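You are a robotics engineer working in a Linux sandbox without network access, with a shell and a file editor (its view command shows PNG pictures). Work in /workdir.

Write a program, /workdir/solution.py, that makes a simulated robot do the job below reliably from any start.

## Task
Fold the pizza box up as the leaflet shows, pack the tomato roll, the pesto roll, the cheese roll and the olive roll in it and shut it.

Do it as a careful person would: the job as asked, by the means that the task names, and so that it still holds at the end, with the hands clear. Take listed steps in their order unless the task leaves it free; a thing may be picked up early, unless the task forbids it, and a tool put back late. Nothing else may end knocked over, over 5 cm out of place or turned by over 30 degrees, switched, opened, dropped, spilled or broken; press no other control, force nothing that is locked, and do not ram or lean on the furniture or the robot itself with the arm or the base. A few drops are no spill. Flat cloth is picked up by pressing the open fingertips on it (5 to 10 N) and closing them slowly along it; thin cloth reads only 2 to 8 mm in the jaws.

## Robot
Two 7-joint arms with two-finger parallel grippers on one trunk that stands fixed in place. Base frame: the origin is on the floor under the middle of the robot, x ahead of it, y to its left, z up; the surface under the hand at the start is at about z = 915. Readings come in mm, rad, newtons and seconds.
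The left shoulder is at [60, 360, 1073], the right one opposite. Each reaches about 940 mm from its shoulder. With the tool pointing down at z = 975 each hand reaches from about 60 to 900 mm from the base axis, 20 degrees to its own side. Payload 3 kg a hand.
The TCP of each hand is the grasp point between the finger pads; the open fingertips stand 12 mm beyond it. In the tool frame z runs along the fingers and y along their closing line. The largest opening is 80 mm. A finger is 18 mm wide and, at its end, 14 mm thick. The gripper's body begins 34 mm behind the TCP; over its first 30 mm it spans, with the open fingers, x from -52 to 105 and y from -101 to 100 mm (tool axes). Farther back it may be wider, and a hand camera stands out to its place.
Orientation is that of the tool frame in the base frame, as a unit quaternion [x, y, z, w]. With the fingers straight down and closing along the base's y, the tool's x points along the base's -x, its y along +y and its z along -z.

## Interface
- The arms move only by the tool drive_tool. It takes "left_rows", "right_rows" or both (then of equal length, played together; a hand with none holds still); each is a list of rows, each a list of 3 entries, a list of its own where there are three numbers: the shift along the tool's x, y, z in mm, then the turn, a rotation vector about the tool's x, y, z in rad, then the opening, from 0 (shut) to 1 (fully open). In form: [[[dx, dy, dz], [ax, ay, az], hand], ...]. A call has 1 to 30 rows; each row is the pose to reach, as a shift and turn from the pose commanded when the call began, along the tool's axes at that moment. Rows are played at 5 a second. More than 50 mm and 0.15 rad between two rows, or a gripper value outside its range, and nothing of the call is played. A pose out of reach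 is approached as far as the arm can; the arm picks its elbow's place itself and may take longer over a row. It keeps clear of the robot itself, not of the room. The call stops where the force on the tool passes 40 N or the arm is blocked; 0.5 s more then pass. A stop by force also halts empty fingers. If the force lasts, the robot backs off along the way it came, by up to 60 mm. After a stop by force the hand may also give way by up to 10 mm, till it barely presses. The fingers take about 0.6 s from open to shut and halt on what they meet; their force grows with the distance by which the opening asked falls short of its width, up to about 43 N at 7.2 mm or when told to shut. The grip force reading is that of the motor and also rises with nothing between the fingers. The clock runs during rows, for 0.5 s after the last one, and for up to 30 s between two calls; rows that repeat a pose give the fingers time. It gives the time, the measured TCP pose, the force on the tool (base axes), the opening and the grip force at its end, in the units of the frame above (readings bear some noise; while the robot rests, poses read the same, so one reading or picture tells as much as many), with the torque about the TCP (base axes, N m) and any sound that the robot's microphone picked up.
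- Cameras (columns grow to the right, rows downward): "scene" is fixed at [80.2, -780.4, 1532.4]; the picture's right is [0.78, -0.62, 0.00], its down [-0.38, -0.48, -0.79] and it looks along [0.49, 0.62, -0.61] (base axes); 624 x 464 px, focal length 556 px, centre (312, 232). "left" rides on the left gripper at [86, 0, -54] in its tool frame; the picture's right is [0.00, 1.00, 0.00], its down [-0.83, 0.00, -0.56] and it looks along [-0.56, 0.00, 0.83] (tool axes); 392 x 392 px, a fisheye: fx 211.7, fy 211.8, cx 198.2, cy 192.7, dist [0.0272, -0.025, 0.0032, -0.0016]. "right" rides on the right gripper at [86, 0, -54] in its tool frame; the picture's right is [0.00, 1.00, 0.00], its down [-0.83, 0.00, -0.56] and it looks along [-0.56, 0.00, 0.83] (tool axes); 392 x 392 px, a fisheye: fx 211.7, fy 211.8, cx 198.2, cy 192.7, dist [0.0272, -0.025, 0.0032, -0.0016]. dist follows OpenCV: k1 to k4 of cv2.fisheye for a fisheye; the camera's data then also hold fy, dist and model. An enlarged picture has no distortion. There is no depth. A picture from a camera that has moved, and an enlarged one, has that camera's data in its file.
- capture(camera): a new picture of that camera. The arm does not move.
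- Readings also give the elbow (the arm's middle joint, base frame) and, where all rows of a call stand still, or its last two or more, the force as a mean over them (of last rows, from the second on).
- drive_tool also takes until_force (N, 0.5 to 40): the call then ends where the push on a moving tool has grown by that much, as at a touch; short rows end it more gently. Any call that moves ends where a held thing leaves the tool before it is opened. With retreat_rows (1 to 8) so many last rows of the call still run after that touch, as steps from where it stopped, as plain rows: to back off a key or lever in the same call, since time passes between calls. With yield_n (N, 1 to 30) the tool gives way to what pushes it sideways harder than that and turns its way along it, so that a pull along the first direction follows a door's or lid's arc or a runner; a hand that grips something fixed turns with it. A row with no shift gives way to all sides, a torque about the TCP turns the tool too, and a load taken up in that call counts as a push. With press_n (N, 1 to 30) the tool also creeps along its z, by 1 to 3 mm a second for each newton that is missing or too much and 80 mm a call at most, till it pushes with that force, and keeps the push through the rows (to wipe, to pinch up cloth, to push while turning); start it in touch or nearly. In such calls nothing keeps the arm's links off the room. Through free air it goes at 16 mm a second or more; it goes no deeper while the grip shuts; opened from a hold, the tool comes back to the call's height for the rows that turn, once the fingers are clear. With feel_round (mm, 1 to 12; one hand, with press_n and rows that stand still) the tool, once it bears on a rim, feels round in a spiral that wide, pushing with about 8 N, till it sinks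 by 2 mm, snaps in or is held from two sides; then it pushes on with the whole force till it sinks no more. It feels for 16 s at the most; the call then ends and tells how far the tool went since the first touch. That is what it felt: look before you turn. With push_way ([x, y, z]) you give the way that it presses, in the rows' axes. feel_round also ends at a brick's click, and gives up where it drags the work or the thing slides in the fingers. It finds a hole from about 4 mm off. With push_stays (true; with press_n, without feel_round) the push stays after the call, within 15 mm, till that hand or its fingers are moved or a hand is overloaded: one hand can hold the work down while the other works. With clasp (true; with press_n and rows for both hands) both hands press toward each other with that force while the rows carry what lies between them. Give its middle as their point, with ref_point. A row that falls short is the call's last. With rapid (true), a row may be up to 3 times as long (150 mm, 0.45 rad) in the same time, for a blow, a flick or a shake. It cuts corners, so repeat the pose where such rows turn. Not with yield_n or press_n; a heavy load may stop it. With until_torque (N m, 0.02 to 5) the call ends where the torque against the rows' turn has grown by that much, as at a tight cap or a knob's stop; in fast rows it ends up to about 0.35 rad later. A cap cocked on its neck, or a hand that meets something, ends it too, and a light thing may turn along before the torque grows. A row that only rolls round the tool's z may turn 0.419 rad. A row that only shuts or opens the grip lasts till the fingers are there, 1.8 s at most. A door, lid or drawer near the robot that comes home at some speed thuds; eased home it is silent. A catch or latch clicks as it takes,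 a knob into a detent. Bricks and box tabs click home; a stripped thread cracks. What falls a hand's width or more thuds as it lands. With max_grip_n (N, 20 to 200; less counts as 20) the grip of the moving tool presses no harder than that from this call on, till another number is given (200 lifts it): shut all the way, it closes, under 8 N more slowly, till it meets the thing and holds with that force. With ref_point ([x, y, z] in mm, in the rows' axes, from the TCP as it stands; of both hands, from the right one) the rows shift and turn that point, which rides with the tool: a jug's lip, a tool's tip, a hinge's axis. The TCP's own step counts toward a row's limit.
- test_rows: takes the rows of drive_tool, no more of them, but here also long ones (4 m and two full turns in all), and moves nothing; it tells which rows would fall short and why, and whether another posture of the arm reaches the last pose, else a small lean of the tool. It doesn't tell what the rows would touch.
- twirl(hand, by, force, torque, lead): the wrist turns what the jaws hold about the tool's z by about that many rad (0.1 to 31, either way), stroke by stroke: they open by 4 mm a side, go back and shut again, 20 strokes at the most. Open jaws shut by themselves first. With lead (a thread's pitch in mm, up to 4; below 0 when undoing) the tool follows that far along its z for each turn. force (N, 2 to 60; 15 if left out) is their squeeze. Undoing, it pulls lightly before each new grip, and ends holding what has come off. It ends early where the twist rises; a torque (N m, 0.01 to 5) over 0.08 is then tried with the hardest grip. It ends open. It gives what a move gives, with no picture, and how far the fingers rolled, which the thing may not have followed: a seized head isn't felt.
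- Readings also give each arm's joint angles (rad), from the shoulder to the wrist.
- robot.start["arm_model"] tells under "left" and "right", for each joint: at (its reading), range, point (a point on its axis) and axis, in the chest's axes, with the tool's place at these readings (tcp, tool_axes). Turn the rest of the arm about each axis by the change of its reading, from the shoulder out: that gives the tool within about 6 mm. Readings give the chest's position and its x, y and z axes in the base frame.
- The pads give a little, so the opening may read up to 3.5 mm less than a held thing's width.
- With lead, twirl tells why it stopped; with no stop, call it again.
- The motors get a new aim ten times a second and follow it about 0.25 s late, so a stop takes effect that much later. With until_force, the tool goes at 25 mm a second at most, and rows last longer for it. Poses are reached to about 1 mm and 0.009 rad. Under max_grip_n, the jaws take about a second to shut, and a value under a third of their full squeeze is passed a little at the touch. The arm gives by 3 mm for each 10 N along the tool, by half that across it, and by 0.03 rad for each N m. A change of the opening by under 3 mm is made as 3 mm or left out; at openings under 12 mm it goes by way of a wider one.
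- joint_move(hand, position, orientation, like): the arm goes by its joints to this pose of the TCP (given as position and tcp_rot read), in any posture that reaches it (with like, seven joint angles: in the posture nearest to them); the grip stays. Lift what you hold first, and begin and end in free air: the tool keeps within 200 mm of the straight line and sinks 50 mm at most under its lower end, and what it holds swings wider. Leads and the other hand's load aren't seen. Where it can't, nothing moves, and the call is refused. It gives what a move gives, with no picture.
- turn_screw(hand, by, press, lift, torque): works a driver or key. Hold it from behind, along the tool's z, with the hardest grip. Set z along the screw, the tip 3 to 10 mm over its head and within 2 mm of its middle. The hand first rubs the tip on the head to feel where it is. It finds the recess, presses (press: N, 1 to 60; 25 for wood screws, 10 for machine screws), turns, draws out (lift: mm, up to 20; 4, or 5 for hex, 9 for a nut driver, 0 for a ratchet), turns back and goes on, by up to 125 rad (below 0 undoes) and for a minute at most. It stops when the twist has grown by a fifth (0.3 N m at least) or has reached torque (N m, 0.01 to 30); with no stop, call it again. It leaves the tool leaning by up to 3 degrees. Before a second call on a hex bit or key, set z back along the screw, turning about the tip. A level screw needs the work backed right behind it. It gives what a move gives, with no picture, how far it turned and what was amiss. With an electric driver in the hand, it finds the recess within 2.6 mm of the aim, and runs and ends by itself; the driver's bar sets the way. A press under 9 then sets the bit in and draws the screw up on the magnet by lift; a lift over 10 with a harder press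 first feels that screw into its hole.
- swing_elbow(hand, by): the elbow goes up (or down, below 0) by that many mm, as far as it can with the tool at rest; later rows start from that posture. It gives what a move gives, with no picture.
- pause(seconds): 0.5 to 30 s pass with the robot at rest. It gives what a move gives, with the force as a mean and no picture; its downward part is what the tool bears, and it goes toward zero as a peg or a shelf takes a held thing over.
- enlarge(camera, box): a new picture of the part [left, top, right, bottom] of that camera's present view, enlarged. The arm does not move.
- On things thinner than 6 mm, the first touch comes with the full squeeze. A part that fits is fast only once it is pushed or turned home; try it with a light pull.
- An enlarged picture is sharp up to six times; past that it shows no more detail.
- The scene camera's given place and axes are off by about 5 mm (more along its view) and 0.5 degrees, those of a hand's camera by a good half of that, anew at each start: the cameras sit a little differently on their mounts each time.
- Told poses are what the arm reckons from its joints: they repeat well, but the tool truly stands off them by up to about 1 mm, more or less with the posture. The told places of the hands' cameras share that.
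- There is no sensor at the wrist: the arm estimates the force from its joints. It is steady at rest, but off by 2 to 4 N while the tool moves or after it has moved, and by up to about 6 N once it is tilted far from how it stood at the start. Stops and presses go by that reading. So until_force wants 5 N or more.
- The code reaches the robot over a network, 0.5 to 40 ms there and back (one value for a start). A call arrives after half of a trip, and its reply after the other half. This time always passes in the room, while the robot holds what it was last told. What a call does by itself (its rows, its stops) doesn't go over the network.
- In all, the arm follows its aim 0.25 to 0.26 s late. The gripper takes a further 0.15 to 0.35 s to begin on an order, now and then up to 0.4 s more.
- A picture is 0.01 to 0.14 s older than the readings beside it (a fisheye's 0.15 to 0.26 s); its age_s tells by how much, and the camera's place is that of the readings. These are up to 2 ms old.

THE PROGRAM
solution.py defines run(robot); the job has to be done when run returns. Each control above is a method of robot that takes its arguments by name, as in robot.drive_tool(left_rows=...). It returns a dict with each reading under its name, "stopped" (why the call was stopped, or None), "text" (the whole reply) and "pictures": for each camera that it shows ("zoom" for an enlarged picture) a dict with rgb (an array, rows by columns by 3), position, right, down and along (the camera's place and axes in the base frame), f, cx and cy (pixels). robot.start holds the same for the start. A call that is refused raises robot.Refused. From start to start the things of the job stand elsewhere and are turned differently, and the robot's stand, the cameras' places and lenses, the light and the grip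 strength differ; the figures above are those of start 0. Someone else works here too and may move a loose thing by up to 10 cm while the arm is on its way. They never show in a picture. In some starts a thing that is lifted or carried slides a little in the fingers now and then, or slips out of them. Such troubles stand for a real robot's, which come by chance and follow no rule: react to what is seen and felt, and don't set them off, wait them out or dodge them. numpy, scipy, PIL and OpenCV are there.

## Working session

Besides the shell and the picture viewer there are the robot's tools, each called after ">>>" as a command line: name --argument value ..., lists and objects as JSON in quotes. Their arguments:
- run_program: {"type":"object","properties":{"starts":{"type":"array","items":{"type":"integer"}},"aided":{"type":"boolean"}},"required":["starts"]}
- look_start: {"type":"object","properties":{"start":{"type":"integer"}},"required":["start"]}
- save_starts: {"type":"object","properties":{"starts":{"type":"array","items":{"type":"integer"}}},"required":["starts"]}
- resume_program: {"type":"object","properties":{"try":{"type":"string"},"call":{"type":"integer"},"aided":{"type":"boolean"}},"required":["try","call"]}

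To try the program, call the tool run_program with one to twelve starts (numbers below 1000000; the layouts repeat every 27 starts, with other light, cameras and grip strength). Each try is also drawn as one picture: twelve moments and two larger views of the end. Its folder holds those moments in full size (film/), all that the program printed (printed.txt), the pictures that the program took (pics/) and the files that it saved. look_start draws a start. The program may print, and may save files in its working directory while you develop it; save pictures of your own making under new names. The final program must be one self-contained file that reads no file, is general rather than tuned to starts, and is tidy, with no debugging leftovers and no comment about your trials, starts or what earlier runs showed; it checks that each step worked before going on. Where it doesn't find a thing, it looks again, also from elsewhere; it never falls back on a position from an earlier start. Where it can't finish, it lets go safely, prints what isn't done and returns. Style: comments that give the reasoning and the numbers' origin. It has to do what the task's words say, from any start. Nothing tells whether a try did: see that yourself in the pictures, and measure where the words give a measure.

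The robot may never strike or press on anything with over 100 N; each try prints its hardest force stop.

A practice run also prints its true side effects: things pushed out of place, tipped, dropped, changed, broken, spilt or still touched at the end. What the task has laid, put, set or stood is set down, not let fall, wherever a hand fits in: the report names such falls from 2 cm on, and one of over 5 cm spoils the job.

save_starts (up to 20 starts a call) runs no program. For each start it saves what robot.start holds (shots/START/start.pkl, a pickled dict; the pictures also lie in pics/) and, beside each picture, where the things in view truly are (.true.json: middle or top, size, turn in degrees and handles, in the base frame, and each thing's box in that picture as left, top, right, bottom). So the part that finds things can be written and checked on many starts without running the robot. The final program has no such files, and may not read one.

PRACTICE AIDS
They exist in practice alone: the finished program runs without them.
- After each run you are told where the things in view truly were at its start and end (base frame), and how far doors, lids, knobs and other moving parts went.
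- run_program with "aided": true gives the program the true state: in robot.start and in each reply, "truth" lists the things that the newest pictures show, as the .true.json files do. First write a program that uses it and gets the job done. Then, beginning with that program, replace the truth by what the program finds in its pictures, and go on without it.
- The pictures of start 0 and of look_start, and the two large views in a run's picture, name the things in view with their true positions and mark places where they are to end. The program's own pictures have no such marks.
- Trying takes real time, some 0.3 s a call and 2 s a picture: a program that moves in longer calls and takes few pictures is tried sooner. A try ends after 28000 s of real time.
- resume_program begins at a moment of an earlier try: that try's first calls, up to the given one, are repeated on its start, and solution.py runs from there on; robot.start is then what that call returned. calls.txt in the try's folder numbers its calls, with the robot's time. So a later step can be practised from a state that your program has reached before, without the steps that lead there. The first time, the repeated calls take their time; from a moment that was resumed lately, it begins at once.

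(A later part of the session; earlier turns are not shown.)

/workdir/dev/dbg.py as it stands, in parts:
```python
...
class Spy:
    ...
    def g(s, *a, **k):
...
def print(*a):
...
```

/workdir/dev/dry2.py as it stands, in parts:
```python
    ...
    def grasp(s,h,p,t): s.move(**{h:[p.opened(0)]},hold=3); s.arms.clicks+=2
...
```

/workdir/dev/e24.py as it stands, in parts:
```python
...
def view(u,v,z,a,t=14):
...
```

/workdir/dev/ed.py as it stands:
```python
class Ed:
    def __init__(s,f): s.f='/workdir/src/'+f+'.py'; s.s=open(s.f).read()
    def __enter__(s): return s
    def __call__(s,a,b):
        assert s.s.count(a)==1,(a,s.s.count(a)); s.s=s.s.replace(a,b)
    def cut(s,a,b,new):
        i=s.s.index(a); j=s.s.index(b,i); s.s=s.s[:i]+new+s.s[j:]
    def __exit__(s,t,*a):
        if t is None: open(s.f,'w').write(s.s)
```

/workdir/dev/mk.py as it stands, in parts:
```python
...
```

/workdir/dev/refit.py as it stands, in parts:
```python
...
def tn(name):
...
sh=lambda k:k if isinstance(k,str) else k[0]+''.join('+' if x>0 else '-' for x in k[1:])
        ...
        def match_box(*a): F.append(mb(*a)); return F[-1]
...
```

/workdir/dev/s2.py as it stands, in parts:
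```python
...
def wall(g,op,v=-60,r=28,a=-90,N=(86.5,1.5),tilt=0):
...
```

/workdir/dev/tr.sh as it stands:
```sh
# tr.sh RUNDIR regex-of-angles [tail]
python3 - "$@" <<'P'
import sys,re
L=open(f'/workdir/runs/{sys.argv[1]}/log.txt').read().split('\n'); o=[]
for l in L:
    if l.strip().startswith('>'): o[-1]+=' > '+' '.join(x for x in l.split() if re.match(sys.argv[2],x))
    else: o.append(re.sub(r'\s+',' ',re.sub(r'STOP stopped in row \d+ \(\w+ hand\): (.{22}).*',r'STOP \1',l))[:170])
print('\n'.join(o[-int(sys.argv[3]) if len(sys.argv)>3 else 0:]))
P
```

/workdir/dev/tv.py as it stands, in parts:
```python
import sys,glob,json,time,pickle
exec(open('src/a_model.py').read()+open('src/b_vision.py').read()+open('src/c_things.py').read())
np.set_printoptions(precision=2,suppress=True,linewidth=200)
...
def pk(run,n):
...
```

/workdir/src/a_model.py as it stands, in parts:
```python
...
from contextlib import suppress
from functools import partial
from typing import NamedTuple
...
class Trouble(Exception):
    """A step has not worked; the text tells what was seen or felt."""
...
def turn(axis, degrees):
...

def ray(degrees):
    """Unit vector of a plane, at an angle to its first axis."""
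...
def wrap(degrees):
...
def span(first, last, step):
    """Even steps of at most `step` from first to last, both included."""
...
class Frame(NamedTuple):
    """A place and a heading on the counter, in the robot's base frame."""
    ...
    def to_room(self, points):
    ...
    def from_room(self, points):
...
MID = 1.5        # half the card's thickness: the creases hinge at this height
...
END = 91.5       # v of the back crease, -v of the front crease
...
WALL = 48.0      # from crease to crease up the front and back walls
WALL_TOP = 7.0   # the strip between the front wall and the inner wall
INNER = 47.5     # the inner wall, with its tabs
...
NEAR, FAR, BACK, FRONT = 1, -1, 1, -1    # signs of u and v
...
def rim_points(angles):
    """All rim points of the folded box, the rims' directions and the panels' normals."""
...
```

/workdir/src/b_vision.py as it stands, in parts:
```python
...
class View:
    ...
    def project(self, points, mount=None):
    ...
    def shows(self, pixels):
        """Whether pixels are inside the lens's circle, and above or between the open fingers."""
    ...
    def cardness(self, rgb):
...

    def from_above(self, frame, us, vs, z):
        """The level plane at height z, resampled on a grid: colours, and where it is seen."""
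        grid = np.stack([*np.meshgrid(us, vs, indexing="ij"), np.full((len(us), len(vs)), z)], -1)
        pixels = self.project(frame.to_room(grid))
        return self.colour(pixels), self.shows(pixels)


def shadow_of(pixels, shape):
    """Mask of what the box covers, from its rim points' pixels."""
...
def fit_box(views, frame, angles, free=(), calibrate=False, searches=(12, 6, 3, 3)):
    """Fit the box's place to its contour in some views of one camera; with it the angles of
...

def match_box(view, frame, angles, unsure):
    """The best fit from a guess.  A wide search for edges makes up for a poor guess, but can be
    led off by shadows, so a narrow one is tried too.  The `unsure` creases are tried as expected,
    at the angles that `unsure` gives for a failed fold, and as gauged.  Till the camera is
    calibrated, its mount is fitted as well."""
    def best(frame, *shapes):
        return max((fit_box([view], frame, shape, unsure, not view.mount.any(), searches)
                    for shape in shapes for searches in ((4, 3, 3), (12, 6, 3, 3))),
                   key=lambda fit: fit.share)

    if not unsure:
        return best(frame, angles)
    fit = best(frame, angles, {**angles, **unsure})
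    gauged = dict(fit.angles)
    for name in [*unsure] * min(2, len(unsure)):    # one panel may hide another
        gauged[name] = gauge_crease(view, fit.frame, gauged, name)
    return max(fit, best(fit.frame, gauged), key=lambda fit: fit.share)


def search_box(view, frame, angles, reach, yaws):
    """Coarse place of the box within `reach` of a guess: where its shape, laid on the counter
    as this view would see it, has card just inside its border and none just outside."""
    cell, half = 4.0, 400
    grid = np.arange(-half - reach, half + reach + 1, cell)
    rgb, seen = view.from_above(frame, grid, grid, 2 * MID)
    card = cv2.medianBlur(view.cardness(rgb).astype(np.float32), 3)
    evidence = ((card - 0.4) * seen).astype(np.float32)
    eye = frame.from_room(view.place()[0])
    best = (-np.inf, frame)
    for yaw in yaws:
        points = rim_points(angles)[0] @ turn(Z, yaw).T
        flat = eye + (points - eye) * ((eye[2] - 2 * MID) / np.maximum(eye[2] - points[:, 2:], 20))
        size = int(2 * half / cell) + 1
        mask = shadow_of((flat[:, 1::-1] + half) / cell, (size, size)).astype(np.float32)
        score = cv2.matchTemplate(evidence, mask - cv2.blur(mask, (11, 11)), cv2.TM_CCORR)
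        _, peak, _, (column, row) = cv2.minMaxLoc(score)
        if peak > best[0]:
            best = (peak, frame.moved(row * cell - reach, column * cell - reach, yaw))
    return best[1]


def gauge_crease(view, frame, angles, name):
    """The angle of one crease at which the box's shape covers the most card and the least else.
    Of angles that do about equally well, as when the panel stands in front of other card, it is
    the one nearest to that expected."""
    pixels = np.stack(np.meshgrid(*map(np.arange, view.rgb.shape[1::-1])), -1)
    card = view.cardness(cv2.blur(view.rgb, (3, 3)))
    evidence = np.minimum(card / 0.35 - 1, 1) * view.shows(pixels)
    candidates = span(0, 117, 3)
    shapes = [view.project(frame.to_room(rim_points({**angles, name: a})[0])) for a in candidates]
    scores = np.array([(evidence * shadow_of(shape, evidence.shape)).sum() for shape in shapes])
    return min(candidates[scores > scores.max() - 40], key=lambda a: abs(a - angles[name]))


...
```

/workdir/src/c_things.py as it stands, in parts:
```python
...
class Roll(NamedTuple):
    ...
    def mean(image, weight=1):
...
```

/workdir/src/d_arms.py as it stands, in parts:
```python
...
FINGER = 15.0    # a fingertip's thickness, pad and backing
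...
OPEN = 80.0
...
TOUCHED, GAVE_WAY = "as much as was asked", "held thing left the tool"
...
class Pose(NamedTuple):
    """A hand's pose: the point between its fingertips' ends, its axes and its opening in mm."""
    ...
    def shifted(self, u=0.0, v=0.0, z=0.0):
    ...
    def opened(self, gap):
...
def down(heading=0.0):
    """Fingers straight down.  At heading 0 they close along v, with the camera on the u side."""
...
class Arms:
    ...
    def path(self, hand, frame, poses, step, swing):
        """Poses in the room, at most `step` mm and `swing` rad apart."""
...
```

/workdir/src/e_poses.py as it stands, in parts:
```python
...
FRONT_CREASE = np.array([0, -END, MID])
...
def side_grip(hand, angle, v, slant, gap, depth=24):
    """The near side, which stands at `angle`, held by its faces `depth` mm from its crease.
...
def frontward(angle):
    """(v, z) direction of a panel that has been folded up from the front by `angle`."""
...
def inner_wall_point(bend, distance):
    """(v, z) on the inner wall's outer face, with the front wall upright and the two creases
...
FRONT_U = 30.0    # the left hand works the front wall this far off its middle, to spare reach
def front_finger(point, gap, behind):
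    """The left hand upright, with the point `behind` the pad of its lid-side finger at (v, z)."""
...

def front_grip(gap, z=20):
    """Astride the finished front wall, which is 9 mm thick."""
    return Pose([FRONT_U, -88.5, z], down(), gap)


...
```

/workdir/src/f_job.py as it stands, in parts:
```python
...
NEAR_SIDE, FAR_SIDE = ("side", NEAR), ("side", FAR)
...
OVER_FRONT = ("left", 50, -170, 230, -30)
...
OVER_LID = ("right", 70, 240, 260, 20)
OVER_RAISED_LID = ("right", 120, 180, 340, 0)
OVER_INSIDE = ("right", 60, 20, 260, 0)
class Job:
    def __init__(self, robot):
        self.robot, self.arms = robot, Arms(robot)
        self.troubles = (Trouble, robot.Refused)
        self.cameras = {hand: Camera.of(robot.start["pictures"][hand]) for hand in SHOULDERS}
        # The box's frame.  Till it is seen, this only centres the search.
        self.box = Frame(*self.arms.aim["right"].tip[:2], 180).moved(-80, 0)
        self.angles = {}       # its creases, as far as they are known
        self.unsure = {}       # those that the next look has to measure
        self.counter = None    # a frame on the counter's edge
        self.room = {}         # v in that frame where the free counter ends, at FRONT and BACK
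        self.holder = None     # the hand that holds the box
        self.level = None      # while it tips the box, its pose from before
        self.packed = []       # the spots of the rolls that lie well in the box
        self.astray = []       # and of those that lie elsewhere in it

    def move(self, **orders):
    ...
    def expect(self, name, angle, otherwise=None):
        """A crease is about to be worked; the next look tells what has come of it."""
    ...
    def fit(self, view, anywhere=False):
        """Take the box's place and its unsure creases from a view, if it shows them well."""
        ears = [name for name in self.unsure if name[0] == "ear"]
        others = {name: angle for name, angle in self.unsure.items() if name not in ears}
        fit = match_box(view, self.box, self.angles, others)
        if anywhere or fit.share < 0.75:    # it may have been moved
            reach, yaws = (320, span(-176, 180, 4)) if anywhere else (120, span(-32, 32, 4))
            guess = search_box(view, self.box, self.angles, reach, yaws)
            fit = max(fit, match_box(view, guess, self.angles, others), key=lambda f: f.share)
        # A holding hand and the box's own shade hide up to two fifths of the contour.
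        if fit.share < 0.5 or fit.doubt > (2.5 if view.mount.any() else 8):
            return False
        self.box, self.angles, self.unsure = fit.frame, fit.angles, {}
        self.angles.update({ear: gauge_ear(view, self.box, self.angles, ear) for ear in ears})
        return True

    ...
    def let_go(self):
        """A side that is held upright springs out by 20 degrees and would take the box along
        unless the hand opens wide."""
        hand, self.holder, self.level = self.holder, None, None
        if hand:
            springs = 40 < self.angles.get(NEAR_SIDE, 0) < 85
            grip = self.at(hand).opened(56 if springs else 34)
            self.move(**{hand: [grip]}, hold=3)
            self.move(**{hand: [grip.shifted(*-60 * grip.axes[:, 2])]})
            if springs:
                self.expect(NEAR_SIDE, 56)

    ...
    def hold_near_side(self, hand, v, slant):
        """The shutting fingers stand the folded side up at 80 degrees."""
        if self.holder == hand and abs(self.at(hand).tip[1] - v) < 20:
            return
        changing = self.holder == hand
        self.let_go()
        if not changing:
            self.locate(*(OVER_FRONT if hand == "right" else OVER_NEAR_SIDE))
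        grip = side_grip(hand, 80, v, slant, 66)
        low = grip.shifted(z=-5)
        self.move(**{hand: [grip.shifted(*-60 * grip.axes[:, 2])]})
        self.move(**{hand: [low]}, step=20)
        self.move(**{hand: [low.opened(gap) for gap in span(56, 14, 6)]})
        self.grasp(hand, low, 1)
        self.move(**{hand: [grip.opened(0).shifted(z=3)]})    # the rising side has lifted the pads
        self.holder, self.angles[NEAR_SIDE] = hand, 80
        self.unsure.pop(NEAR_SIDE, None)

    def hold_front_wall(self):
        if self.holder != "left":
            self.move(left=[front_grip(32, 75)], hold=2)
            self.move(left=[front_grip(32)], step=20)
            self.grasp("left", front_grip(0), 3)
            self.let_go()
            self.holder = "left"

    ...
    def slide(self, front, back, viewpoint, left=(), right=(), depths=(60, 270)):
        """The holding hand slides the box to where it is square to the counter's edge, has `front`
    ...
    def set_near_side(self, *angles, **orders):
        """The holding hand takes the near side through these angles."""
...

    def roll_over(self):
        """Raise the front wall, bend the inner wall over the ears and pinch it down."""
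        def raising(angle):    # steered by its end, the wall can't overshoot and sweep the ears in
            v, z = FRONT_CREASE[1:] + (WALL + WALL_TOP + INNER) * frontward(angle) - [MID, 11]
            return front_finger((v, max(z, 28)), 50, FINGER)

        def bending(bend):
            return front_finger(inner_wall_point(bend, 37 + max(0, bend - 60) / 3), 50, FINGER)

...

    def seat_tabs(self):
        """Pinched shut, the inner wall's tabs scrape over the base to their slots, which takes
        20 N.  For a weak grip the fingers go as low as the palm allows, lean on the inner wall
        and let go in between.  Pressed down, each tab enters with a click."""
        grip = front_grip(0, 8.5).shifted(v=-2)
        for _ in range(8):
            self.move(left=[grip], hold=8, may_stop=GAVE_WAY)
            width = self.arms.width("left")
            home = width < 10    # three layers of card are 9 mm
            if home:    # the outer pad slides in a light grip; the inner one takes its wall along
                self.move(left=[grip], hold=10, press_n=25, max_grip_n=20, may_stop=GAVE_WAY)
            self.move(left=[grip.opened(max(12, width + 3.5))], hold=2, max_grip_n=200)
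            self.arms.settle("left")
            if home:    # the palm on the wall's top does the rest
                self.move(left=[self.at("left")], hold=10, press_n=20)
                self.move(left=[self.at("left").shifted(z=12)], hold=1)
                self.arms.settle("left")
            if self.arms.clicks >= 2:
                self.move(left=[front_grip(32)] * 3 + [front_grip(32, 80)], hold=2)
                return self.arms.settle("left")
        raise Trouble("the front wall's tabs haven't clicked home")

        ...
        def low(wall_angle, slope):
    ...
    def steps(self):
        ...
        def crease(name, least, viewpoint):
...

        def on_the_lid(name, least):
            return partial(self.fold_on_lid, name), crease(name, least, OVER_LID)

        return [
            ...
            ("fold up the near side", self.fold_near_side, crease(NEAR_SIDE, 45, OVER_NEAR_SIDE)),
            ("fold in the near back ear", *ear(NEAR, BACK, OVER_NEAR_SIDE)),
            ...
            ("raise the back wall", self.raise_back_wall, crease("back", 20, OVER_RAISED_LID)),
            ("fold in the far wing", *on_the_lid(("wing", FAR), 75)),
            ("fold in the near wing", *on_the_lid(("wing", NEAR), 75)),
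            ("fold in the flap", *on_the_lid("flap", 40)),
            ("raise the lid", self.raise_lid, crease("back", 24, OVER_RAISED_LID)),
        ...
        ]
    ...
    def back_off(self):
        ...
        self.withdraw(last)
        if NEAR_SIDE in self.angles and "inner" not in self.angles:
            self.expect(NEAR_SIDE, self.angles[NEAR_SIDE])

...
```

View /workdir/pics/s.png

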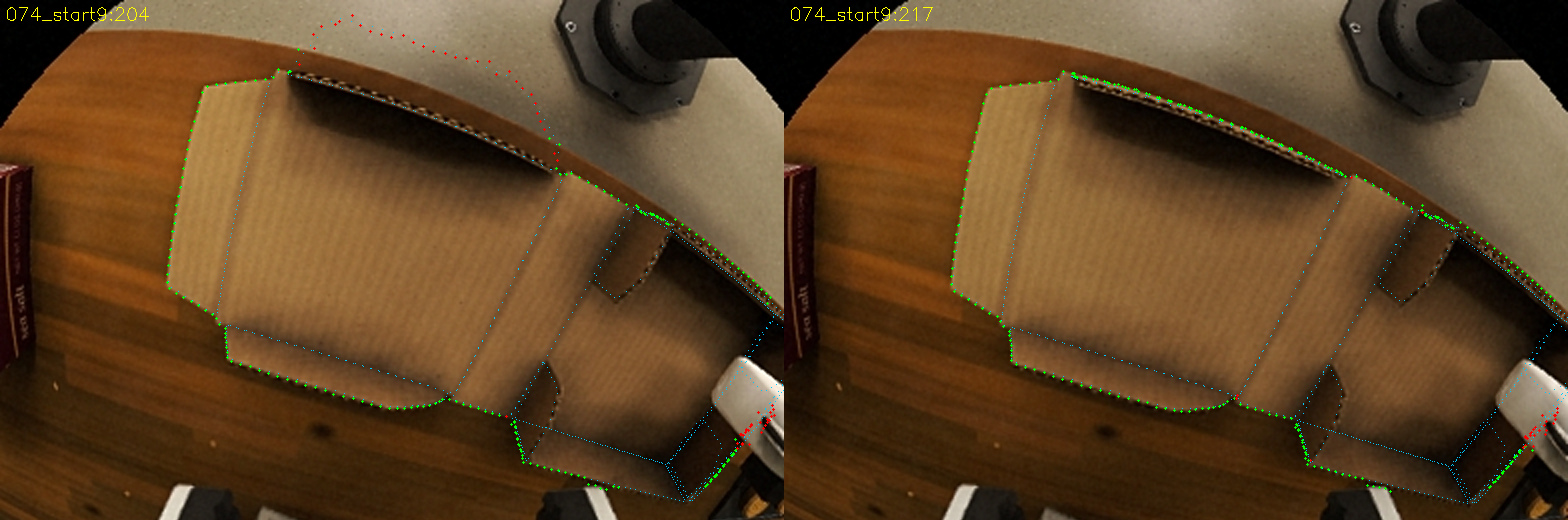

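```bash
cd /workdir; cat > dev/refit2.py <<'E'
exec(open('dev/tv.py').read()+open('src/d_arms.py').read()+open('src/e_poses.py').read()+open('src/f_job.py').read())
import re,os
from multiprocessing import Pool
exec(open('dev/refit.py').read().split('import re,os\n')[1].split('E_=[]')[0])
def one(a):
    run,n=a; v,fr,an,d=pk(run,n); T=d['T']; un={k:x for k,x in d['other'].items() if k[0]!='ear'}
    if not un: return
    frame,angles=Frame(*d['before'][0]),dict(d['before'][1])
    def best(frame,*shapes): return max((fit_box([v],frame,sh_,un,False,se) for sh_ in shapes for se in((4,3,3),(12,6,3,3))),key=lambda f:f.share)
    f=best(frame,angles,{**angles,**un}); g=dict(f.angles)
    for k in [*un]*min(2,len(un)): g[k]=gauge_crease(v,f.frame,g,k)
    h=best(f.frame,g); e=best(frame,angles)
    if max(abs(f.angles[k]-h.angles[k]) for k in un)>7 or e.share<f.share-.01: return f"{run} {n} exp {e.share:.2f} fit {f.share:.2f} gauged {h.share:.2f} "+' '.join(f"{sh(k)}:{e.angles[k]:.0f},{f.angles[k]:.0f},{h.angles[k]:.0f}/{T.get(tn(k),{}).get('now')}" for k in un)
    return ''
jobs=[(r[5:],int(os.path.basename(f)[1:-4])) for p in sys.argv[1:] for r in sorted(glob.glob('runs/'+p)) for f in sorted(glob.glob(r+'/v*.pkl'))]
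R=Pool(4).map(one,jobs); print('\n'.join(r for r in R if r)); print(sum(r is not None for r in R))
E
nproc; OMP_NUM_THREADS=1 python3 dev/refit2.py '064_*' '071_*' '074_*' 2>&1 | tail -50
```

```text
2
064_start1 162 exp 0.67 fit 0.67 gauged 0.68 front:85,85,85/89.4 top:90,90,100/89.0 inner:90,90,89/90.2
064_start1 436 exp 0.60 fit 0.60 gauged 0.61 lid:92,92,38/58.9 back:99,99,79/62.1
064_start1 68 exp 0.91 fit 0.94 gauged 0.94 side-:58,13,13/15.2
064_start8 176 exp 0.63 fit 0.64 gauged 0.60 front:88,56,57/89.4 top:90,51,51/89.5 inner:90,64,63/89.6
071_start11 193 exp 0.24 fit 0.62 gauged 0.63 front:87,48,44/46.8 top:90,33,32/45.9 inner:90,45,33/53.8
071_start11 226 exp 0.28 fit 0.66 gauged 0.66 front:91,48,49/46.5 top:90,30,27/46.1 inner:90,31,32/54.1
071_start11 259 exp 0.25 fit 0.64 gauged 0.62 front:91,49,48/46.6 top:90,30,28/46.1 inner:90,30,29/54.0
071_start11 292 exp 0.24 fit 0.71 gauged 0.69 front:89,44,43/43.8 top:90,31,32/46.6 inner:90,49,48/54.5
071_start2 144 exp 0.78 fit 0.78 gauged 0.81 front:89,89,88/89.4 top:90,90,100/88.5 inner:90,90,89/90.6
071_start2 203 exp 0.65 fit 0.65 gauged 0.62 back:2,2,1/None wing+:93,93,82/None
071_start3 166 exp 0.62 fit 0.62 gauged 0.64 front:89,89,89/89.4 top:90,90,100/89.2 inner:90,90,89/89.9
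071_start4 147 exp 0.73 fit 0.73 gauged 0.71 front:86,86,71/89.4 top:90,90,64/89.0 inner:90,90,66/90.1
074_start12 157 exp 0.80 fit 0.80 gauged 0.74 front:87,87,66/89.4 top:90,90,55/88.7 inner:90,90,78/90.4
074_start13 155 exp 0.72 fit 0.72 gauged 0.73 front:89,89,89/89.4 top:90,90,100/87.9 inner:90,90,89/91.2
074_start13 59 exp 0.99 fit 1.00 gauged 0.99 side-:8,7,8/10.8
074_start9 204 exp 0.70 fit 0.71 gauged 0.71 back:-0,-0,0/None wing+:92,0,92/None
117
```

```bash
cd /workdir; python3 - <<'E'
s=open('dev/refit2.py').read()
s=s.replace("e=best(frame,angles)\n","""e=best(frame,angles); o=best(frame,{**angles,**un})
    px=np.stack(np.meshgrid(*map(np.arange,v.rgb.shape[1::-1])),-1); ev=np.minimum(v.cardness(cv2.blur(v.rgb,(3,3)))/0.35-1,1)*v.shows(px)
    cov=lambda f:(ev*shadow_of(v.project(f.frame.to_room(rim_points(f.angles)[0])),ev.shape)).sum()
    c=[cov(x)-cov(e) for x in(o,h)]; df=[max(abs(x.angles[k]-e.angles[k]) for k in un) for x in (o,h)]
    if any(d>12 and x.share+cc/20000>e.share-.04 for d,x,cc in zip(df,(o,h),c)) or (run,n) in[('064_start8',176),('074_start9',204)]: return f"{run} {n} exp {e.share:.2f} other {o.share:.2f} {c[0]:.0f} gauged {h.share:.2f} {c[1]:.0f} "+' '.join(f"{sh(k)}:{e.angles[k]:.0f},{o.angles[k]:.0f},{h.angles[k]:.0f}/{T.get(tn(k),{}).get('now')}" for k in un)
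    return ''
""")
open('dev/refit2.py','w').write(s.replace('Pool(4)','Pool(2)'))
E
OMP_NUM_THREADS=1 python3 dev/refit2.py '059_*' '064_*' '071_*' '074_*' 2>&1 | tail -50
```

```text
059_start1 156 exp 0.68 other 0.68 -99 gauged 0.69 19 front:88,50,87/89.4 top:90,50,100/89.4 inner:90,64,89/89.7
059_start1 228 exp 0.67 other 0.65 -139 gauged 0.67 -1 back:1,1,1/None flap:59,-11,59/None
059_start6 245 exp 0.65 other 0.65 -120 gauged 0.67 -3 back:-0,0,-0/None flap:61,-15,61/None
059_start7 235 exp 0.69 other 0.71 -147 gauged 0.70 34 back:-0,0,-0/None flap:60,-12,60/None
059_start8 173 exp 0.71 other 0.70 -104 gauged 0.71 3 front:83,55,83/89.4 top:90,50,100/89.4 inner:90,60,89/89.8
059_start8 245 exp 0.72 other 0.70 -149 gauged 0.72 7 back:-0,-0,-0/None flap:61,-10,61/None
064_start1 234 exp 0.60 other 0.58 -153 gauged 0.60 -25 back:1,1,1/None flap:58,-11,58/None
064_start1 436 exp 0.60 other 0.55 -9207 gauged 0.61 3238 lid:92,30,38/58.9 back:99,62,79/62.1
064_start1 68 exp 0.91 other 0.94 100 gauged 0.94 97 side-:58,13,13/15.2
064_start8 176 exp 0.63 other 0.64 -138 gauged 0.60 -147 front:88,56,57/89.4 top:90,51,51/89.5 inner:90,64,63/89.6
064_start8 248 exp 0.68 other 0.66 -176 gauged 0.67 15 back:0,0,0/None flap:63,-12,63/None
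071_start11 193 exp 0.24 other 0.62 4277 gauged 0.63 3952 front:87,48,44/46.8 top:90,33,32/45.9 inner:90,45,33/53.8
071_start11 226 exp 0.28 other 0.66 3481 gauged 0.66 3452 front:91,48,49/46.5 top:90,30,27/46.1 inner:90,31,32/54.1
071_start11 259 exp 0.25 other 0.64 3439 gauged 0.62 3332 front:91,49,48/46.6 top:90,30,28/46.1 inner:90,30,29/54.0
071_start11 292 exp 0.24 other 0.71 3890 gauged 0.69 3891 front:89,44,43/43.8 top:90,31,32/46.6 inner:90,49,48/54.5
071_start2 216 exp 0.61 other 0.58 -130 gauged 0.62 -10 back:1,1,1/None flap:59,-14,61/None
071_start3 241 exp 0.70 other 0.67 -173 gauged 0.70 -6 back:-0,-0,-0/None flap:60,-14,61/None
071_start4 147 exp 0.73 other 0.62 127 gauged 0.71 -84 front:86,69,71/89.4 top:90,51,64/89.0 inner:90,51,66/90.1
071_start4 213 exp 0.71 other 0.69 -177 gauged 0.70 -9 back:1,1,1/None flap:59,-15,59/None
074_start12 226 exp 0.65 other 0.64 -150 gauged 0.66 -1 back:0,0,0/None flap:58,-11,59/None
074_start13 155 exp 0.72 other 0.70 -125 gauged 0.73 19 front:89,62,89/89.4 top:90,50,100/87.9 inner:90,63,89/91.2
074_start13 227 exp 0.75 other 0.73 -167 gauged 0.75 -3 back:2,2,2/None flap:59,-14,59/None
074_start5 225 exp 0.72 other 0.69 -197 gauged 0.72 6 back:1,1,1/None flap:60,-13,60/None
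074_start9 204 exp 0.70 other 0.71 -2390 gauged 0.71 -11 back:-0,-0,0/None wing+:92,0,92/None
074_start9 230 exp 0.86 other 0.84 -177 gauged 0.86 14 back:-0,-0,-0/None flap:59,-10,59/None
162
```

```bash
cd /workdir; cat > /tmp/e7.py <<'E'
exec(open('/workdir/dev/ed.py').read())
with Ed('b_vision') as e:
    e.cut('def match_box(view, frame, angles, unsure):','def search_box(','''def match_box(view, frame, angles, unsure):
    """The best fit from a guess.  A wide search for edges makes up for a poor guess, but can be
    led off by shadows, so a narrow one is tried too.  The `unsure` creases are tried as expected,
    at the angles that `unsure` gives for a failed fold, and as gauged.  Till the camera is
    calibrated, its mount is fitted as well."""
    def fitted(frame, shape):
        return max((fit_box([view], frame, shape, unsure, not view.mount.any(), searches)
                    for searches in ((4, 3, 3), (12, 6, 3, 3))), key=lambda fit: fit.share)

    def merit(fit):    # two angles may put a panel's edge on one line; its ends then differ
        gain = view.cover(fit.frame, fit.angles) - view.cover(expected.frame, expected.angles)
        return fit.share + 0.1 * np.tanh(gain / 250)

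    expected = fitted(frame, angles)
    if not unsure:
        return expected
    fit = max(expected, fitted(frame, {**angles, **unsure}), key=merit)
    gauged = dict(fit.angles)
    for name in [*unsure] * min(2, len(unsure)):    # one panel may hide another
        gauged[name] = gauge_crease(view, fit.frame, gauged, name)
    return max(fit, fitted(fit.frame, gauged), key=merit)


''')
    e.cut('''    pixels = np.stack(np.meshgrid(*map(np.arange, view.rgb.shape[1::-1])), -1)''','''    return min(candidates[scores''','''    candidates = span(0, 117, 3)
    scores = np.array([view.cover(frame, {**angles, name: angle}) for angle in candidates])
''')
    e('''    def from_above(self, frame, us, vs, z):''','''    @cached_property
    def evidence(self):
        """For each pixel, 1 for card, -1 for anything else and 0 where it is hidden."""
        pixels = np.stack(np.meshgrid(*map(np.arange, self.rgb.shape[1::-1])), -1)
        card = self.cardness(cv2.blur(self.rgb, (3, 3)))
        return np.minimum(card / 0.35 - 1, 1) * self.shows(pixels)

    def cover(self, frame, angles):
        """How many more pixels of card than of anything else the box would cover."""
        shape = self.project(frame.to_room(rim_points(angles)[0]))
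        return (self.evidence * shadow_of(shape, self.evidence.shape)).sum()

    def from_above(self, frame, us, vs, z):''')
with Ed('a_model') as e:
    e('from functools import partial','from functools import cached_property, partial')
with Ed('f_job') as e:
    e('''OVER_RAISED_LID =''','''OVER_FLAP = ("right", 70, 295, 260, 25)
OVER_RAISED_LID =''')
    e('''        def on_the_lid(name, least):
            return partial(self.fold_on_lid, name), crease(name, least, OVER_LID)
''','''        def on_the_lid(name, least, viewpoint):
            return partial(self.fold_on_lid, name), crease(name, least, viewpoint)
''')
    e('("wing", FAR), 75))','("wing", FAR), 75, OVER_LID))')
    e('("wing", NEAR), 75))','("wing", NEAR), 75, OVER_LID))')
    e('("flap", 40))','("flap", 40, OVER_FLAP))')
    e('''[low.opened(gap) for gap in span(56, 14, 6)]})''','''[low.opened(gap) for gap in span(56, 14, 6)]}, may_stop=GAVE_WAY)''')
E
python3 /tmp/e7.py; cat > dev/refit3.py <<'E'
exec(open('dev/tv.py').read()+open('src/d_arms.py').read()+open('src/e_poses.py').read()+open('src/f_job.py').read())
import re,os
from multiprocessing import Pool
exec(open('dev/refit.py').read().split('import re,os\n')[1].split('E_=[]')[0])
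def one(a):
    run,n=a; v,fr,an,d=pk(run,n); T=d['T']; un={k:x for k,x in d['other'].items() if k[0]!='ear'}
    if not un: return
    f=match_box(v,Frame(*d['before'][0]),dict(d['before'][1]),un); tr={k:T.get(tn(k),{}).get('now',d['before'][1][k]) for k in un}
    b=T.get('pizza box'); e=np.r_[f.frame.from_room([*b['centre'][:2],915])[:2],wrap(b['yaw']-f.frame.yaw)] if b else np.zeros(3)
    if max(abs(f.angles[k]-tr[k]) for k in un if k not in('top','inner'))>7 or (np.abs(e)>[4,5,1.5]).any(): return f"{run} {n} {f.share:.2f} {e.round(1)} "+' '.join(f"{sh(k)}:{f.angles[k]:.0f}/{tr[k]:.0f}" for k in un)
    return ''
jobs=[(r[5:],int(os.path.basename(f)[1:-4])) for p in sys.argv[1:] for r in sorted(glob.glob('runs/'+p)) for f in sorted(glob.glob(r+'/v*.pkl'))]
R=Pool(2).map(one,jobs); print('\n'.join(r for r in R if r)); print(sum(r is not None for r in R))
E
OMP_NUM_THREADS=1 python3 dev/refit3.py '059_*' '064_*' '071_*' '074_*' 2>&1 | tail -50
```

```text
059_start7 248 0.72 [1.  0.7 0.6] back:-0/0 flap:64/56
064_start1 379 0.80 [ 1.9  4.5 -0.1] lid:91/81 back:79/86
064_start1 400 0.74 [2.1 0.3 0.6] back:73/86
064_start1 417 0.80 [2.3 3.4 0.6] lid:90/81 back:80/86
064_start1 419 0.80 [ 1.4 -0.3  0.5] back:77/86
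064_start1 436 0.61 [ 1.  -6.3 -0.6] lid:38/59 back:79/62
071_start11 193 0.63 [-21.1  -3.4  -0.3] front:44/47 top:32/46 inner:33/54
071_start11 226 0.66 [-20.9  -1.5  -0.8] front:48/46 top:30/46 inner:31/54
071_start11 259 0.64 [-20.8  -0.8  -0.8] front:49/47 top:30/46 inner:30/54
071_start11 292 0.71 [-20.7  -1.8  -0.6] front:44/44 top:31/47 inner:49/54
071_start2 203 0.62 [-0.1 -1.  -0.2] back:1/0 wing+:82/90
071_start4 335 0.85 [ 0.9 -5.4  0.7] back:36/35
071_start4 356 0.90 [ 0.7 -4.8  0.2] lid:86/93 back:91/88
162
```

```bash
cd /workdir; python3 - <<'E'
import re,glob,numpy as np,collections
D=collections.defaultdict(list)
for p in glob.glob('runs/07[14]_*/log.txt')+glob.glob('runs/064_start[18]/log.txt'):
    step=None;k=0
    for l in open(p):
        if l.startswith('=='): step=l[3:].split(' call')[0];k=0
        m=re.search(r'fit ok.*share ([\d.]+).*true-est u (\S+) v (\S+) yaw (\S+)',l)
        if m:
            D[step].append([p]+[float(x) for x in m.groups()])
for s,v in D.items():
    last={}
    for x in v: last[x[0]]=x[1:]
    a=np.array(list(last.values())); print(f'{s[:28]:28} n{len(a)} share min {a[:,0].min():.2f} mean',a[:,1:].mean(0).round(1),'sd',a[:,1:].std(0).round(1))
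E
```

```text
find the blank               n10 share min 0.91 mean [-2.  -1.8 -0.1] sd [1.9 1.2 0.3]
draw the blank to the counte n10 share min 0.94 mean [ 1.2 -0.9  0.2] sd [1.  0.9 0.4]
measure the free counter     n10 share min 0.97 mean [-1.1  0.6 -0.1] sd [1.8 3.2 0.4]
start the far side           n10 share min 0.93 mean [ 2.1 -0.9 -0.1] sd [0.7 0.8 0.4]
fold up the far side         n10 share min 0.96 mean [ 2.1 -1.1 -0. ] sd [0.8 1.  0.3]
fold in the far front ear    n10 share min 0.91 mean [ 3.3 -1.2  0.2] sd [0.9 1.  0.3]
fold in the far back ear     n10 share min 0.80 mean [ 3.6 -0.7  0.3] sd [1.  0.9 0.4]
fold up the near side        n10 share min 0.76 mean [ 1.9 -1.7  0.4] sd [0.9 0.9 0.4]
fold in the near back ear    n10 share min 0.79 mean [ 1.8 -1.4  0.4] sd [0.9 1.1 0.4]
fold in the near front ear   n10 share min 0.51 mean [-0.5  0.7 -0.1] sd [0.9 1.2 0.4]
start the front wall         n10 share min 0.54 mean [ 0.3  0.9 -0.3] sd [1.2 1.3 0.4]
roll the front wall over     n10 share min 0.64 mean [-2.4 -0.6 -0.6] sd [6.2 1.3 0.4]
square the near back ear     n9 share min 0.62 mean [ 1.1 -0.3  0.2] sd [0.8 1.  0.2]
square the far back ear      n9 share min 0.64 mean [ 1.1 -0.5  0.4] sd [0.9 1.  0.3]
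raise the back wall          n9 share min 0.75 mean [ 0.9 -1.2  0.2] sd [1.2 1.  0.4]
fold in the far wing         n9 share min 0.70 mean [ 1.  -0.7  0.1] sd [1.3 0.9 0.3]
fold in the near wing        n9 share min 0.65 mean [ 1.  -0.7  0.2] sd [1.5 0.9 0.4]
fold in the flap             n9 share min 0.60 mean [ 0.7 -0.7  0.1] sd [1.8 1.1 0.4]
raise the lid                n9 share min 0.72 mean [-0.3 -1.7 -0.2] sd [1.5 1.3 0.6]
set the box down             n9 share min 0.63 mean [ 0.8 -2.1  0.5] sd [1.3 1.8 0.3]
pack the tomato roll         n9 share min 0.60 mean [ 0.5 -2.4  0.4] sd [1.6 1.7 0.4]
pack the pesto roll          n5 share min 0.69 mean [ 0.3 -2.7  0.3] sd [1.2 1.4 0.3]
pack the cheese roll         n5 share min 0.65 mean [ 0.9 -3.   0.4] sd [0.9 1.5 0.3]
pack the olive roll          n5 share min 0.60 mean [ 0.7 -2.8  0.4] sd [0.9 1.5 0.3]
shut the lid                 n5 share min 0.88 mean [ 0.3 -3.2  0.1] sd [0.6 1.7 0.4]
```

```bash
cd /workdir; cat > /tmp/e8.py <<'E'
exec(open('/workdir/dev/ed.py').read())
with Ed('e_poses') as e:
    e('''def front_grip(gap, z=20):''','''def front_raise(angle):
    """That finger behind the end of the flat inner wall.  Steered by its end, the front wall
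    can't overshoot and sweep the ears in."""
    v, z = FRONT_CREASE[1:] + (WALL + WALL_TOP + INNER) * frontward(angle) - [MID, 11]
    return front_finger((v, max(z, 28)), 50, FINGER)


def front_bend(bend):
    return front_finger(inner_wall_point(bend, 37 + max(0, bend - 60) / 3), 50, FINGER)


def front_pinch(bend):
    """As the inner wall goes down, the other finger comes up to the front wall."""
    v, z = inner_wall_point(bend, np.interp(bend, [90, 120, 154], [32, 35, 47]))
    return front_finger((v, z), v + END + 2 + max(0, 120 - bend) / 5, 0)


def front_hook(angle, lean=0, gap=OPEN):
    """That other finger behind the front wall's top; a lean lifts the lid-side one."""
    corner = FRONT_CREASE[1:] + WALL * frontward(angle) - [MID, 9]
    return Pose(np.r_[FRONT_U, corner + gap / 2 * ray(lean)], turn(X, lean) @ down(), gap)


def front_grip(gap, z=20):''')
with Ed('f_job') as e:
    e.cut('    def roll_over(self):','    def seat_tabs(self):','''    def raise_front_wall(self):
        """And bend the inner wall inward by 90 degrees."""
        way = [front_raise(a) for a in span(min(self.angles["front"], 60), 74, 6)]
        self.expect("front", 50)
        self.move(left=[way[0].shifted(v=-14, z=80), way[0].shifted(v=-14)])
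        self.move(left=way, step=12)
        self.set_near_side(90)
        self.move(left=[front_raise(a) for a in (80, 86, 90)], step=12, hold=3)
        self.move(left=[front_bend(b) for b in span(10, 90, 10)], step=8, hold=1)

    def raise_front_wall_again(self):
        """If it has sprung back, its inner wall is bent already and can't steer it."""
        way = [front_hook(a) for a in span(min(self.angles["front"], 60), 90, 6)]
        self.move(left=[way[0].shifted(v=-12, z=80), way[0].shifted(v=-12)])
        self.move(left=way[:-2], step=8)
        self.set_near_side(90)
        self.move(left=[*way[-2:], front_hook(90, 25)], step=8)
        self.move(left=[front_hook(90, 25, 42)], hold=3)
        self.move(left=[front_hook(90, 0, 42)], swing=0.07)

    def roll_over(self):
        """Raise the front wall, bend the inner wall over the ears and pinch it down."""
        self.hold_near_side("right", 58, -25)
        self.slide(150, 365, OVER_FRONT, left=[front_grip(0, 80), front_grip(0, 4)],
                   right=[side_grip("right", 80, 58, -25, 0)])
        bent = self.angles.get("top", 0) + self.angles.get("inner", 0) > 55
        self.raise_front_wall_again() if bent else self.raise_front_wall()
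        for name in "front", "top", "inner":    # what they keep if the tabs don't catch
            self.expect(name, 48)
        self.arms.clicks = 0
        way = [front_pinch(b) for b in span(118 if bent else 96, 154, 7.5)]
        way += [front_grip(gap, way[-1].tip[2]).shifted(v=gap / 2 - 5) for gap in (23, 19)]
        for pose in way:
            self.move(left=[pose], hold=1, may_stop=GAVE_WAY)
        self.seat_tabs()
        self.angles.update({NEAR_SIDE: 89, FAR_SIDE: 89,
                            ("ear", NEAR, FRONT): 90, ("ear", FAR, FRONT): 90})
        for name in "front", "top", "inner":
            self.expect(name, 90)

''')
    e('''        self.raise_front_wall_again() if bent else self.raise_front_wall()
''','''        if bent:
            self.raise_front_wall_again()
        else:
            self.raise_front_wall()
''')
    e('''if NEAR_SIDE in self.angles and "inner" not in self.angles:
            self.expect(NEAR_SIDE, self.angles[NEAR_SIDE])''','''if NEAR_SIDE in self.angles and self.angles.get("front", 0) < 75:    # it springs back
            self.expect(NEAR_SIDE, min(58, self.angles[NEAR_SIDE]))''')
    e('''        # A holding hand and the box's own shade hide up to two fifths of the contour.
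        if fit.share < 0.5 or''','''        # A holding hand and the box's own shade hide up to half of the contour.
        if fit.share < 0.45 or''')
    e('''            springs = 40 < self.angles.get(NEAR_SIDE, 0) < 85''','''            springs = self.angles.get(NEAR_SIDE, 0) > 40 and self.angles.get("front", 0) < 75''')
E
python3 /tmp/e8.py; cat > dev/x6.py <<'E'
_st = Job.seat_tabs; _n = []
def seat_tabs(self):
    _n.append(1)
    if len(_n) == 1: self.move(left=[front_grip(19, 10)], hold=10, may_stop=GAVE_WAY); raise Trouble('test')
    _st(self)
Job.seat_tabs = seat_tabs
E
python3 dev/mk.py from=071_start11:roll+the until=square+the trace=raise_front_wall_again extra=x6
```

```text
resume 071_start11 call 155
```

>>> resume_program --try "071_start11" --call 155 --aided true

```text
start 11: the program ran to its end; ended at 410 s after 70 calls; force stops 0; side effects: pizza box right side is still touched; picture: runs/075_start11/film.png
truly, at the start (base frame, mm): pizza box middle [604.0, -180.0, 916.0], turned -166.0 degrees; tomato roll middle [585.0, 199.0, 929.0], turned -109.0 degrees; pizza box inside top [605.0, -182.0, 918.0], turned -166.0 degrees; pesto roll middle [613.0, 279.0, 929.0], turned -39.0 degrees; cheese roll middle [506.0, 227.0, 929.0], turned 31.0 degrees; olive roll middle [533.0, 306.0, 929.0], turned 101.0 degrees; pizza box right side middle [497.0, -207.0, 916.0], turned to 0.0 degrees (shut 90.0, open 0.0); pizza box front wall middle [577.0, -68.0, 916.0], turned to -0.0 degrees (shut 90.0, open 0.0); pizza box wall top middle [571.0, -41.0, 916.0], turned to -0.0 degrees (shut 90.0, open 0.0); pizza box right front ear middle [469.0, -92.0, 916.0], turned to -0.0 degrees (shut 90.0, open 0.0); small baking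 tin middle [559.0, 253.0, 920.0], turned -109.0 degrees; pizza box back wall middle [632.0, -293.0, 916.0], turned to -0.0 degrees (shut 90.0, open 0.0); pizza box left side middle [712.0, -154.0, 916.0], turned to 0.0 degrees (shut 90.0, open 0.0); pizza box inner wall middle [564.0, -15.0, 916.0], turned to 0.0 degrees (shut 90.0, open 0.0); pizza box right back ear middle [524.0, -318.0, 916.0], turned to 0.0 degrees (shut 90.0, open 0.0); pizza box left front ear middle [684.0, -40.0, 916.0], turned to -0.0 degrees (shut 90.0, open 0.0)
truly, at the end (base frame, mm): pizza box middle [528.0, -159.0, 927.0], turned -180.0 degrees; tomato roll middle [585.0, 199.0, 929.0], turned -109.0 degrees; pizza box inside top [528.0, -160.0, 928.0], turned -180.0 degrees; pesto roll middle [613.0, 279.0, 929.0], turned -39.0 degrees; cheese roll middle [506.0, 227.0, 929.0], turned 31.0 degrees; olive roll middle [533.0, 306.0, 929.0], turned 101.0 degrees; pizza box right back ear middle [467.0, -260.0, 942.0], turned to 66.4 degrees (shut 90.0, open 0.0); pizza box right side middle [442.0, -161.0, 951.0], turned to 89.3 degrees (shut 90.0, open 0.0); pizza box back wall middle [529.0, -274.0, 917.0], turned to 4.0 degrees (shut 90.0, open 0.0); pizza box wall top middle [528.0, -75.0, 983.0], turned to 89.2 degrees (shut 90.0, open 0.0); pizza box front wall middle [528.0, -69.0, 960.0], turned to 89.4 degrees (shut 90.0, open 0.0); pizza box inner wall middle [528.0, -77.0, 959.0], turned to 90.0 degrees (shut 90.0, open 0.0); pizza box left back ear middle [591.0, -259.0, 941.0], turned to 67.1 degrees (shut 90.0, open 0.0); pizza box right lid wing middle [429.0, -388.0, 917.0], turned to 0.1 degrees (shut 90.0, open 0.0); pizza box lid middle [530.0, -384.0, 917.0],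 turned to 1.6 degrees (shut 90.0, open 0.0); pizza box left side middle [615.0, -160.0, 951.0], turned to 89.2 degrees (shut 90.0, open 0.0)
truly, parts that move: pizza box right side turns from 90 (shut) to 0 (open) degrees: 0 at the start, 0 to 90 on the way, 89.3 at the end; pizza box front wall turns from 90 (shut) to 0 (open) degrees: -0 at the start, -0 to 90.7 on the way, 89.4 at the end; pizza box wall top turns from 90 (shut) to 0 (open) degrees: -0 at the start, -0 to 97.9 on the way, 89.2 at the end; pizza box right front ear turns from 90 (shut) to 0 (open) degrees: -0 at the start, -0 to 90.2 on the way, 89.6 at the end; pizza box back wall turns from 90 (shut) to 0 (open) degrees: -0 at the start, -1.7 to 4 on the way, 4 at the end; pizza box left side turns from 90 (shut) to 0 (open) degrees: 0 at the start, 0 to 91.6 on the way, 89.2 at the end; pizza box inner wall turns from 90 (shut) to 0 (open) degrees: 0 at the start, 0 to 118.3 on the way, 90 at the end; pizza box right back ear turns from 90 (shut) to 0 (open) degrees: 0 at the start, 0 to 66.5 on the way, 66.4 at the end
roll the front wall over: test
```

```bash
cd /workdir; bash dev/tr.sh 075_start11 'front|top|inner|Ffe|Nfe|Fside' 36 | grep -v "withdraw\|rest:\|let_go\|look:\|grasp\|hold_near"
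```

```text
 #187 fit ok [ 541.6 -168.2 179.2] share 0.87 doubt 0.5 true-est u -0.3 v -1.2 yaw -0.2 tilt 0 | front=48 inner=38 Fbe=67 Ffe=76 Fside=78 Nfe=82 Nside=55 top=51
 m193 slide:1136 t369 R [90.9 58. 28.3] e [ 0.3 -0. 0.2] F [ 2.5 -1.8 -0.8] w 2.8 g 21.8 
 #195 fit ok [ 526.8 -171.4 180.2] share 0.88 doubt 0.4 true-est u -1.2 v -1.4 yaw -0.2 tilt 2 | front=48 inner=38 Fbe=67 Ffe=76 Nbe=66 Nfe=76 Nside=78 top=51
 at [ 526.8 -171.4 180.2] depth 88.0
 m196 raise_front_wall_again:1237 t372 L [ 29.9 -97.2 28. ] e [-0.1 0. -0.1] F [-1.2 1.1 -0.7] w 80.0 g 0.0  > front=41 inner=43 Ffe=73 Fside=78 Nfe=73 top=58
 m198 raise_front_wall_again:1238 t374 L [ 29.7 -62.8 39.4] e [-0.3 -1.1 -0.3] F [-0.5 -2.2 1.4] w 80.0 g 0.0  > front=79 inner=37 Ffe=97 Fside=75 Nfe=90 top=46
 m200 set_near_side:1193 t375 R [84.7 57.8 28.3] e [0.1 0.5 0.1] F [ 1.9 1.6 -1.6] w 2.8 g 21.6 
 m201 raise_front_wall_again:1240 t377 L [ 29.8 -57.8 57.1] e [-0.2 -1.1 -0.3] F [-1.7 -2.6 -0.4] w 80.0 g 0.1  > front=90 inner=36 Ffe=108 Fside=78 Nfe=90 top=44
 m203 raise_front_wall_again:1241 t378 L [ 29.1 -77.9 47.2] e [-0.9 -3.9 -2.2] F [-2.4 -8.2 0.1] w 54.6 g 22.4  > front=70 inner=56 Ffe=84 Fside=78 Nfe=88 top=38
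 m205 raise_front_wall_again:1242 t380 L [ 30.5 -71.9 39.9] e [ 0.5 0.1 -0.6] F [1.4 1.5 1. ] w 51.8 g 21.4  > front=86 inner=76 Ffe=104 Fside=83 Nfe=89 top=26
 m207 roll_over:1260 t381 L [ 30. -74.1 37.9] e [ 0. -0.1 -0.2] F [1.3 0.1 0.2] w 51.1 g 20.3 
 m208 roll_over:1260 t382 L [ 29.9 -74. 36. ] e [-0.1 -0.1 3.3] F [ 1.9 -1.4 5.5] w 51.1 g 20.1 
 m209 roll_over:1260 t383 L [ 30.1 -74.3 33.6] e [ 0.1 -0.1 6.7] F [ 3.8 -2. 12.3] w 51.1 g 20.1 
 m210 roll_over:1260 t384 L [ 29.9 -76.1 22.9] e [-0.1 -1. 1.9] F [1.4 0.5 3.8] w 48.0 g 21.3 
 m211 roll_over:1260 t386 L [ 30.3 -76.6 15.7] e [ 0.3 -0.3 0.6] F [1.6 0.8 1.3] w 43.7 g 17.7 
 m212 roll_over:1260 t387 L [ 30.8 -78.6 9.7] e [ 0.8 -0.5 0.2] F [1. 1.7 0.4] w 36.6 g 19.8 
 m213 roll_over:1260 t388 L [ 31.7 -80.4 9.7] e [1.7 1.6 0.2] F [ 1.1 7.3 -0.1] w 36.6 g 19.6 
 m214 roll_over:1260 t389 L [ 31.3 -80.9 9.5] e [1.3 3.1 0. ] F [ 1.6 9.6 -0.2] w 36.6 g 19.6 
 m215 seat_tabs:1273 t392 L [ 33.2 -84.3 9.8] e [3.2 6.2 1.3] F [ 2.6 18.9 -0.1] w 36.6 g 19.3 
 m216 seat_tabs:1278 t394 L [ 34.9 -80.1 10.1] e [ 4.9 10.4 1.6] F [-1.1 5.6 -0.5] w 41.9 g 7.0 
 m217 seat_tabs:1273 t396 L [ 27.1 -98. 8.6] e [-2.9 -7.5 0.1] F [-0.1 0.6 1.6] w 9.0 g 22.0 STOP the held thing left th
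 m218 seat_tabs:1277 t399 L [ 26. -94.7 6.3] e [-4. -4.2 -2.2] F [ -0.9 -14.7 25.6] w 9.0 g 21.9 
 M219 seat_tabs:1278 t400 L [ 26.2 -92.8 4.6] e [-3.8 -2.3 -3.9] F [ -0.5 -10.2 21.1] w 12.7 g 1.0 ['heard: click, click']
 m220 seat_tabs:1281 t403 L [ 26.1 -92.8 4.6] e [-0.1 0. 0. ] F [-0.2 -9.8 20.7] w 12.7 g 1.1 
 m221 seat_tabs:1282 t404 L [ 28.4 -93.7 5.2] e [ 2.2 -0.9 -11.4] F [-2.9 -4.7 0.8] w 13.6 g 3.2 
 m222 seat_tabs:1285 t406 L [ 32.2 -85.1 80.6] e [2.2 3.4 0.6] F [-1.9 1. 0. ] w 31.6 g 0.0 
 #224 fit ok [ 525.8 -166.6 180.7] share 0.70 doubt 0.5 front:82/89.4 top:1/89.2 inner:52/90.0 true-est u -2.3 v -7.6 yaw -0.7 tilt 6 | back=4 front=89 inner=90 Fbe=67 Ff
 end t 407.4 back=4 front=89 inner=90 Fbe=67 Fside=89 lid=2 Nbe=66 Nside=89 top=89
```

```bash
cd /workdir; cat > /tmp/e9.py <<'E'
exec(open('/workdir/dev/ed.py').read())
with Ed('f_job') as e:
    e('''front_hook(90, 25)], step=8)
        self.move(left=[front_hook(90, 25, 42)], hold=3)
        self.move(left=[front_hook(90, 0, 42)], swing=0.07)''','''*(front_hook(90, lean) for lean in span(10, 40, 10))], step=8)
        self.move(left=[front_hook(90, 40, 44)], hold=3)
        self.move(left=[front_hook(90, lean, 44) for lean in span(35, 0, 5)])''')
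    e('''self.angles.get("inner", 0) > 55''','''self.angles.get("inner", 0) > 50''')
    e('''        self.angles.update({NEAR_SIDE: 89, FAR_SIDE: 89,
                            ("ear", NEAR, FRONT): 90, ("ear", FAR, FRONT): 90})
        for name in "front", "top", "inner":
            self.expect(name, 90)
''','''        self.unsure = {}
        self.angles.update({NEAR_SIDE: 89, FAR_SIDE: 89, "top": 90, "inner": 90,
                            ("ear", NEAR, FRONT): 90, ("ear", FAR, FRONT): 90})
        self.expect("front", 90, otherwise=90)
''')
    e('''        if self.holder != "left":
            self.move(left=[front_grip(32, 75)], hold=2)
            self.move(left=[front_grip(32)], step=20)
            self.grasp("left", front_grip(0), 3)
            self.let_go()
''','''        if self.holder != "left":
            self.let_go()
            self.move(left=[front_grip(32, 75)], hold=2)
            self.move(left=[front_grip(32)], step=20)
            self.grasp("left", front_grip(0), 3)
''')
E
python3 /tmp/e9.py; python3 dev/dry2.py 1 6 4 2>&1 | cut -c1-200 | grep -v "square the far"; python3 dev/mk.py from=071_start11:roll+the until=square+the+far trace=raise_front_wall_again extra=x6
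```

```text
start 1 (725.0, -241.0, -167.0) 585
   t 571 farside:76,-213 nearside:90,-213 backwall:60,-98 nearwing:90,-98 boxdown:60,-83
start 6 (534.0, -223.0, 176.0) 285
   t 575 farside:76,-205 nearside:240,-205 wallover:210,-205 backear:170,-205 backwall:110,-90 nearwing:250,-90 theflap:90,-90
start 4 (625.0, -111.0, -178.0) 435
   fold in the near back  fold_ear gap 12 L7R8 r: lim 0.13 j4 low 65  
   t 558 nearside:90,-110 backwall:90,-41
resume 071_start11 call 155
```

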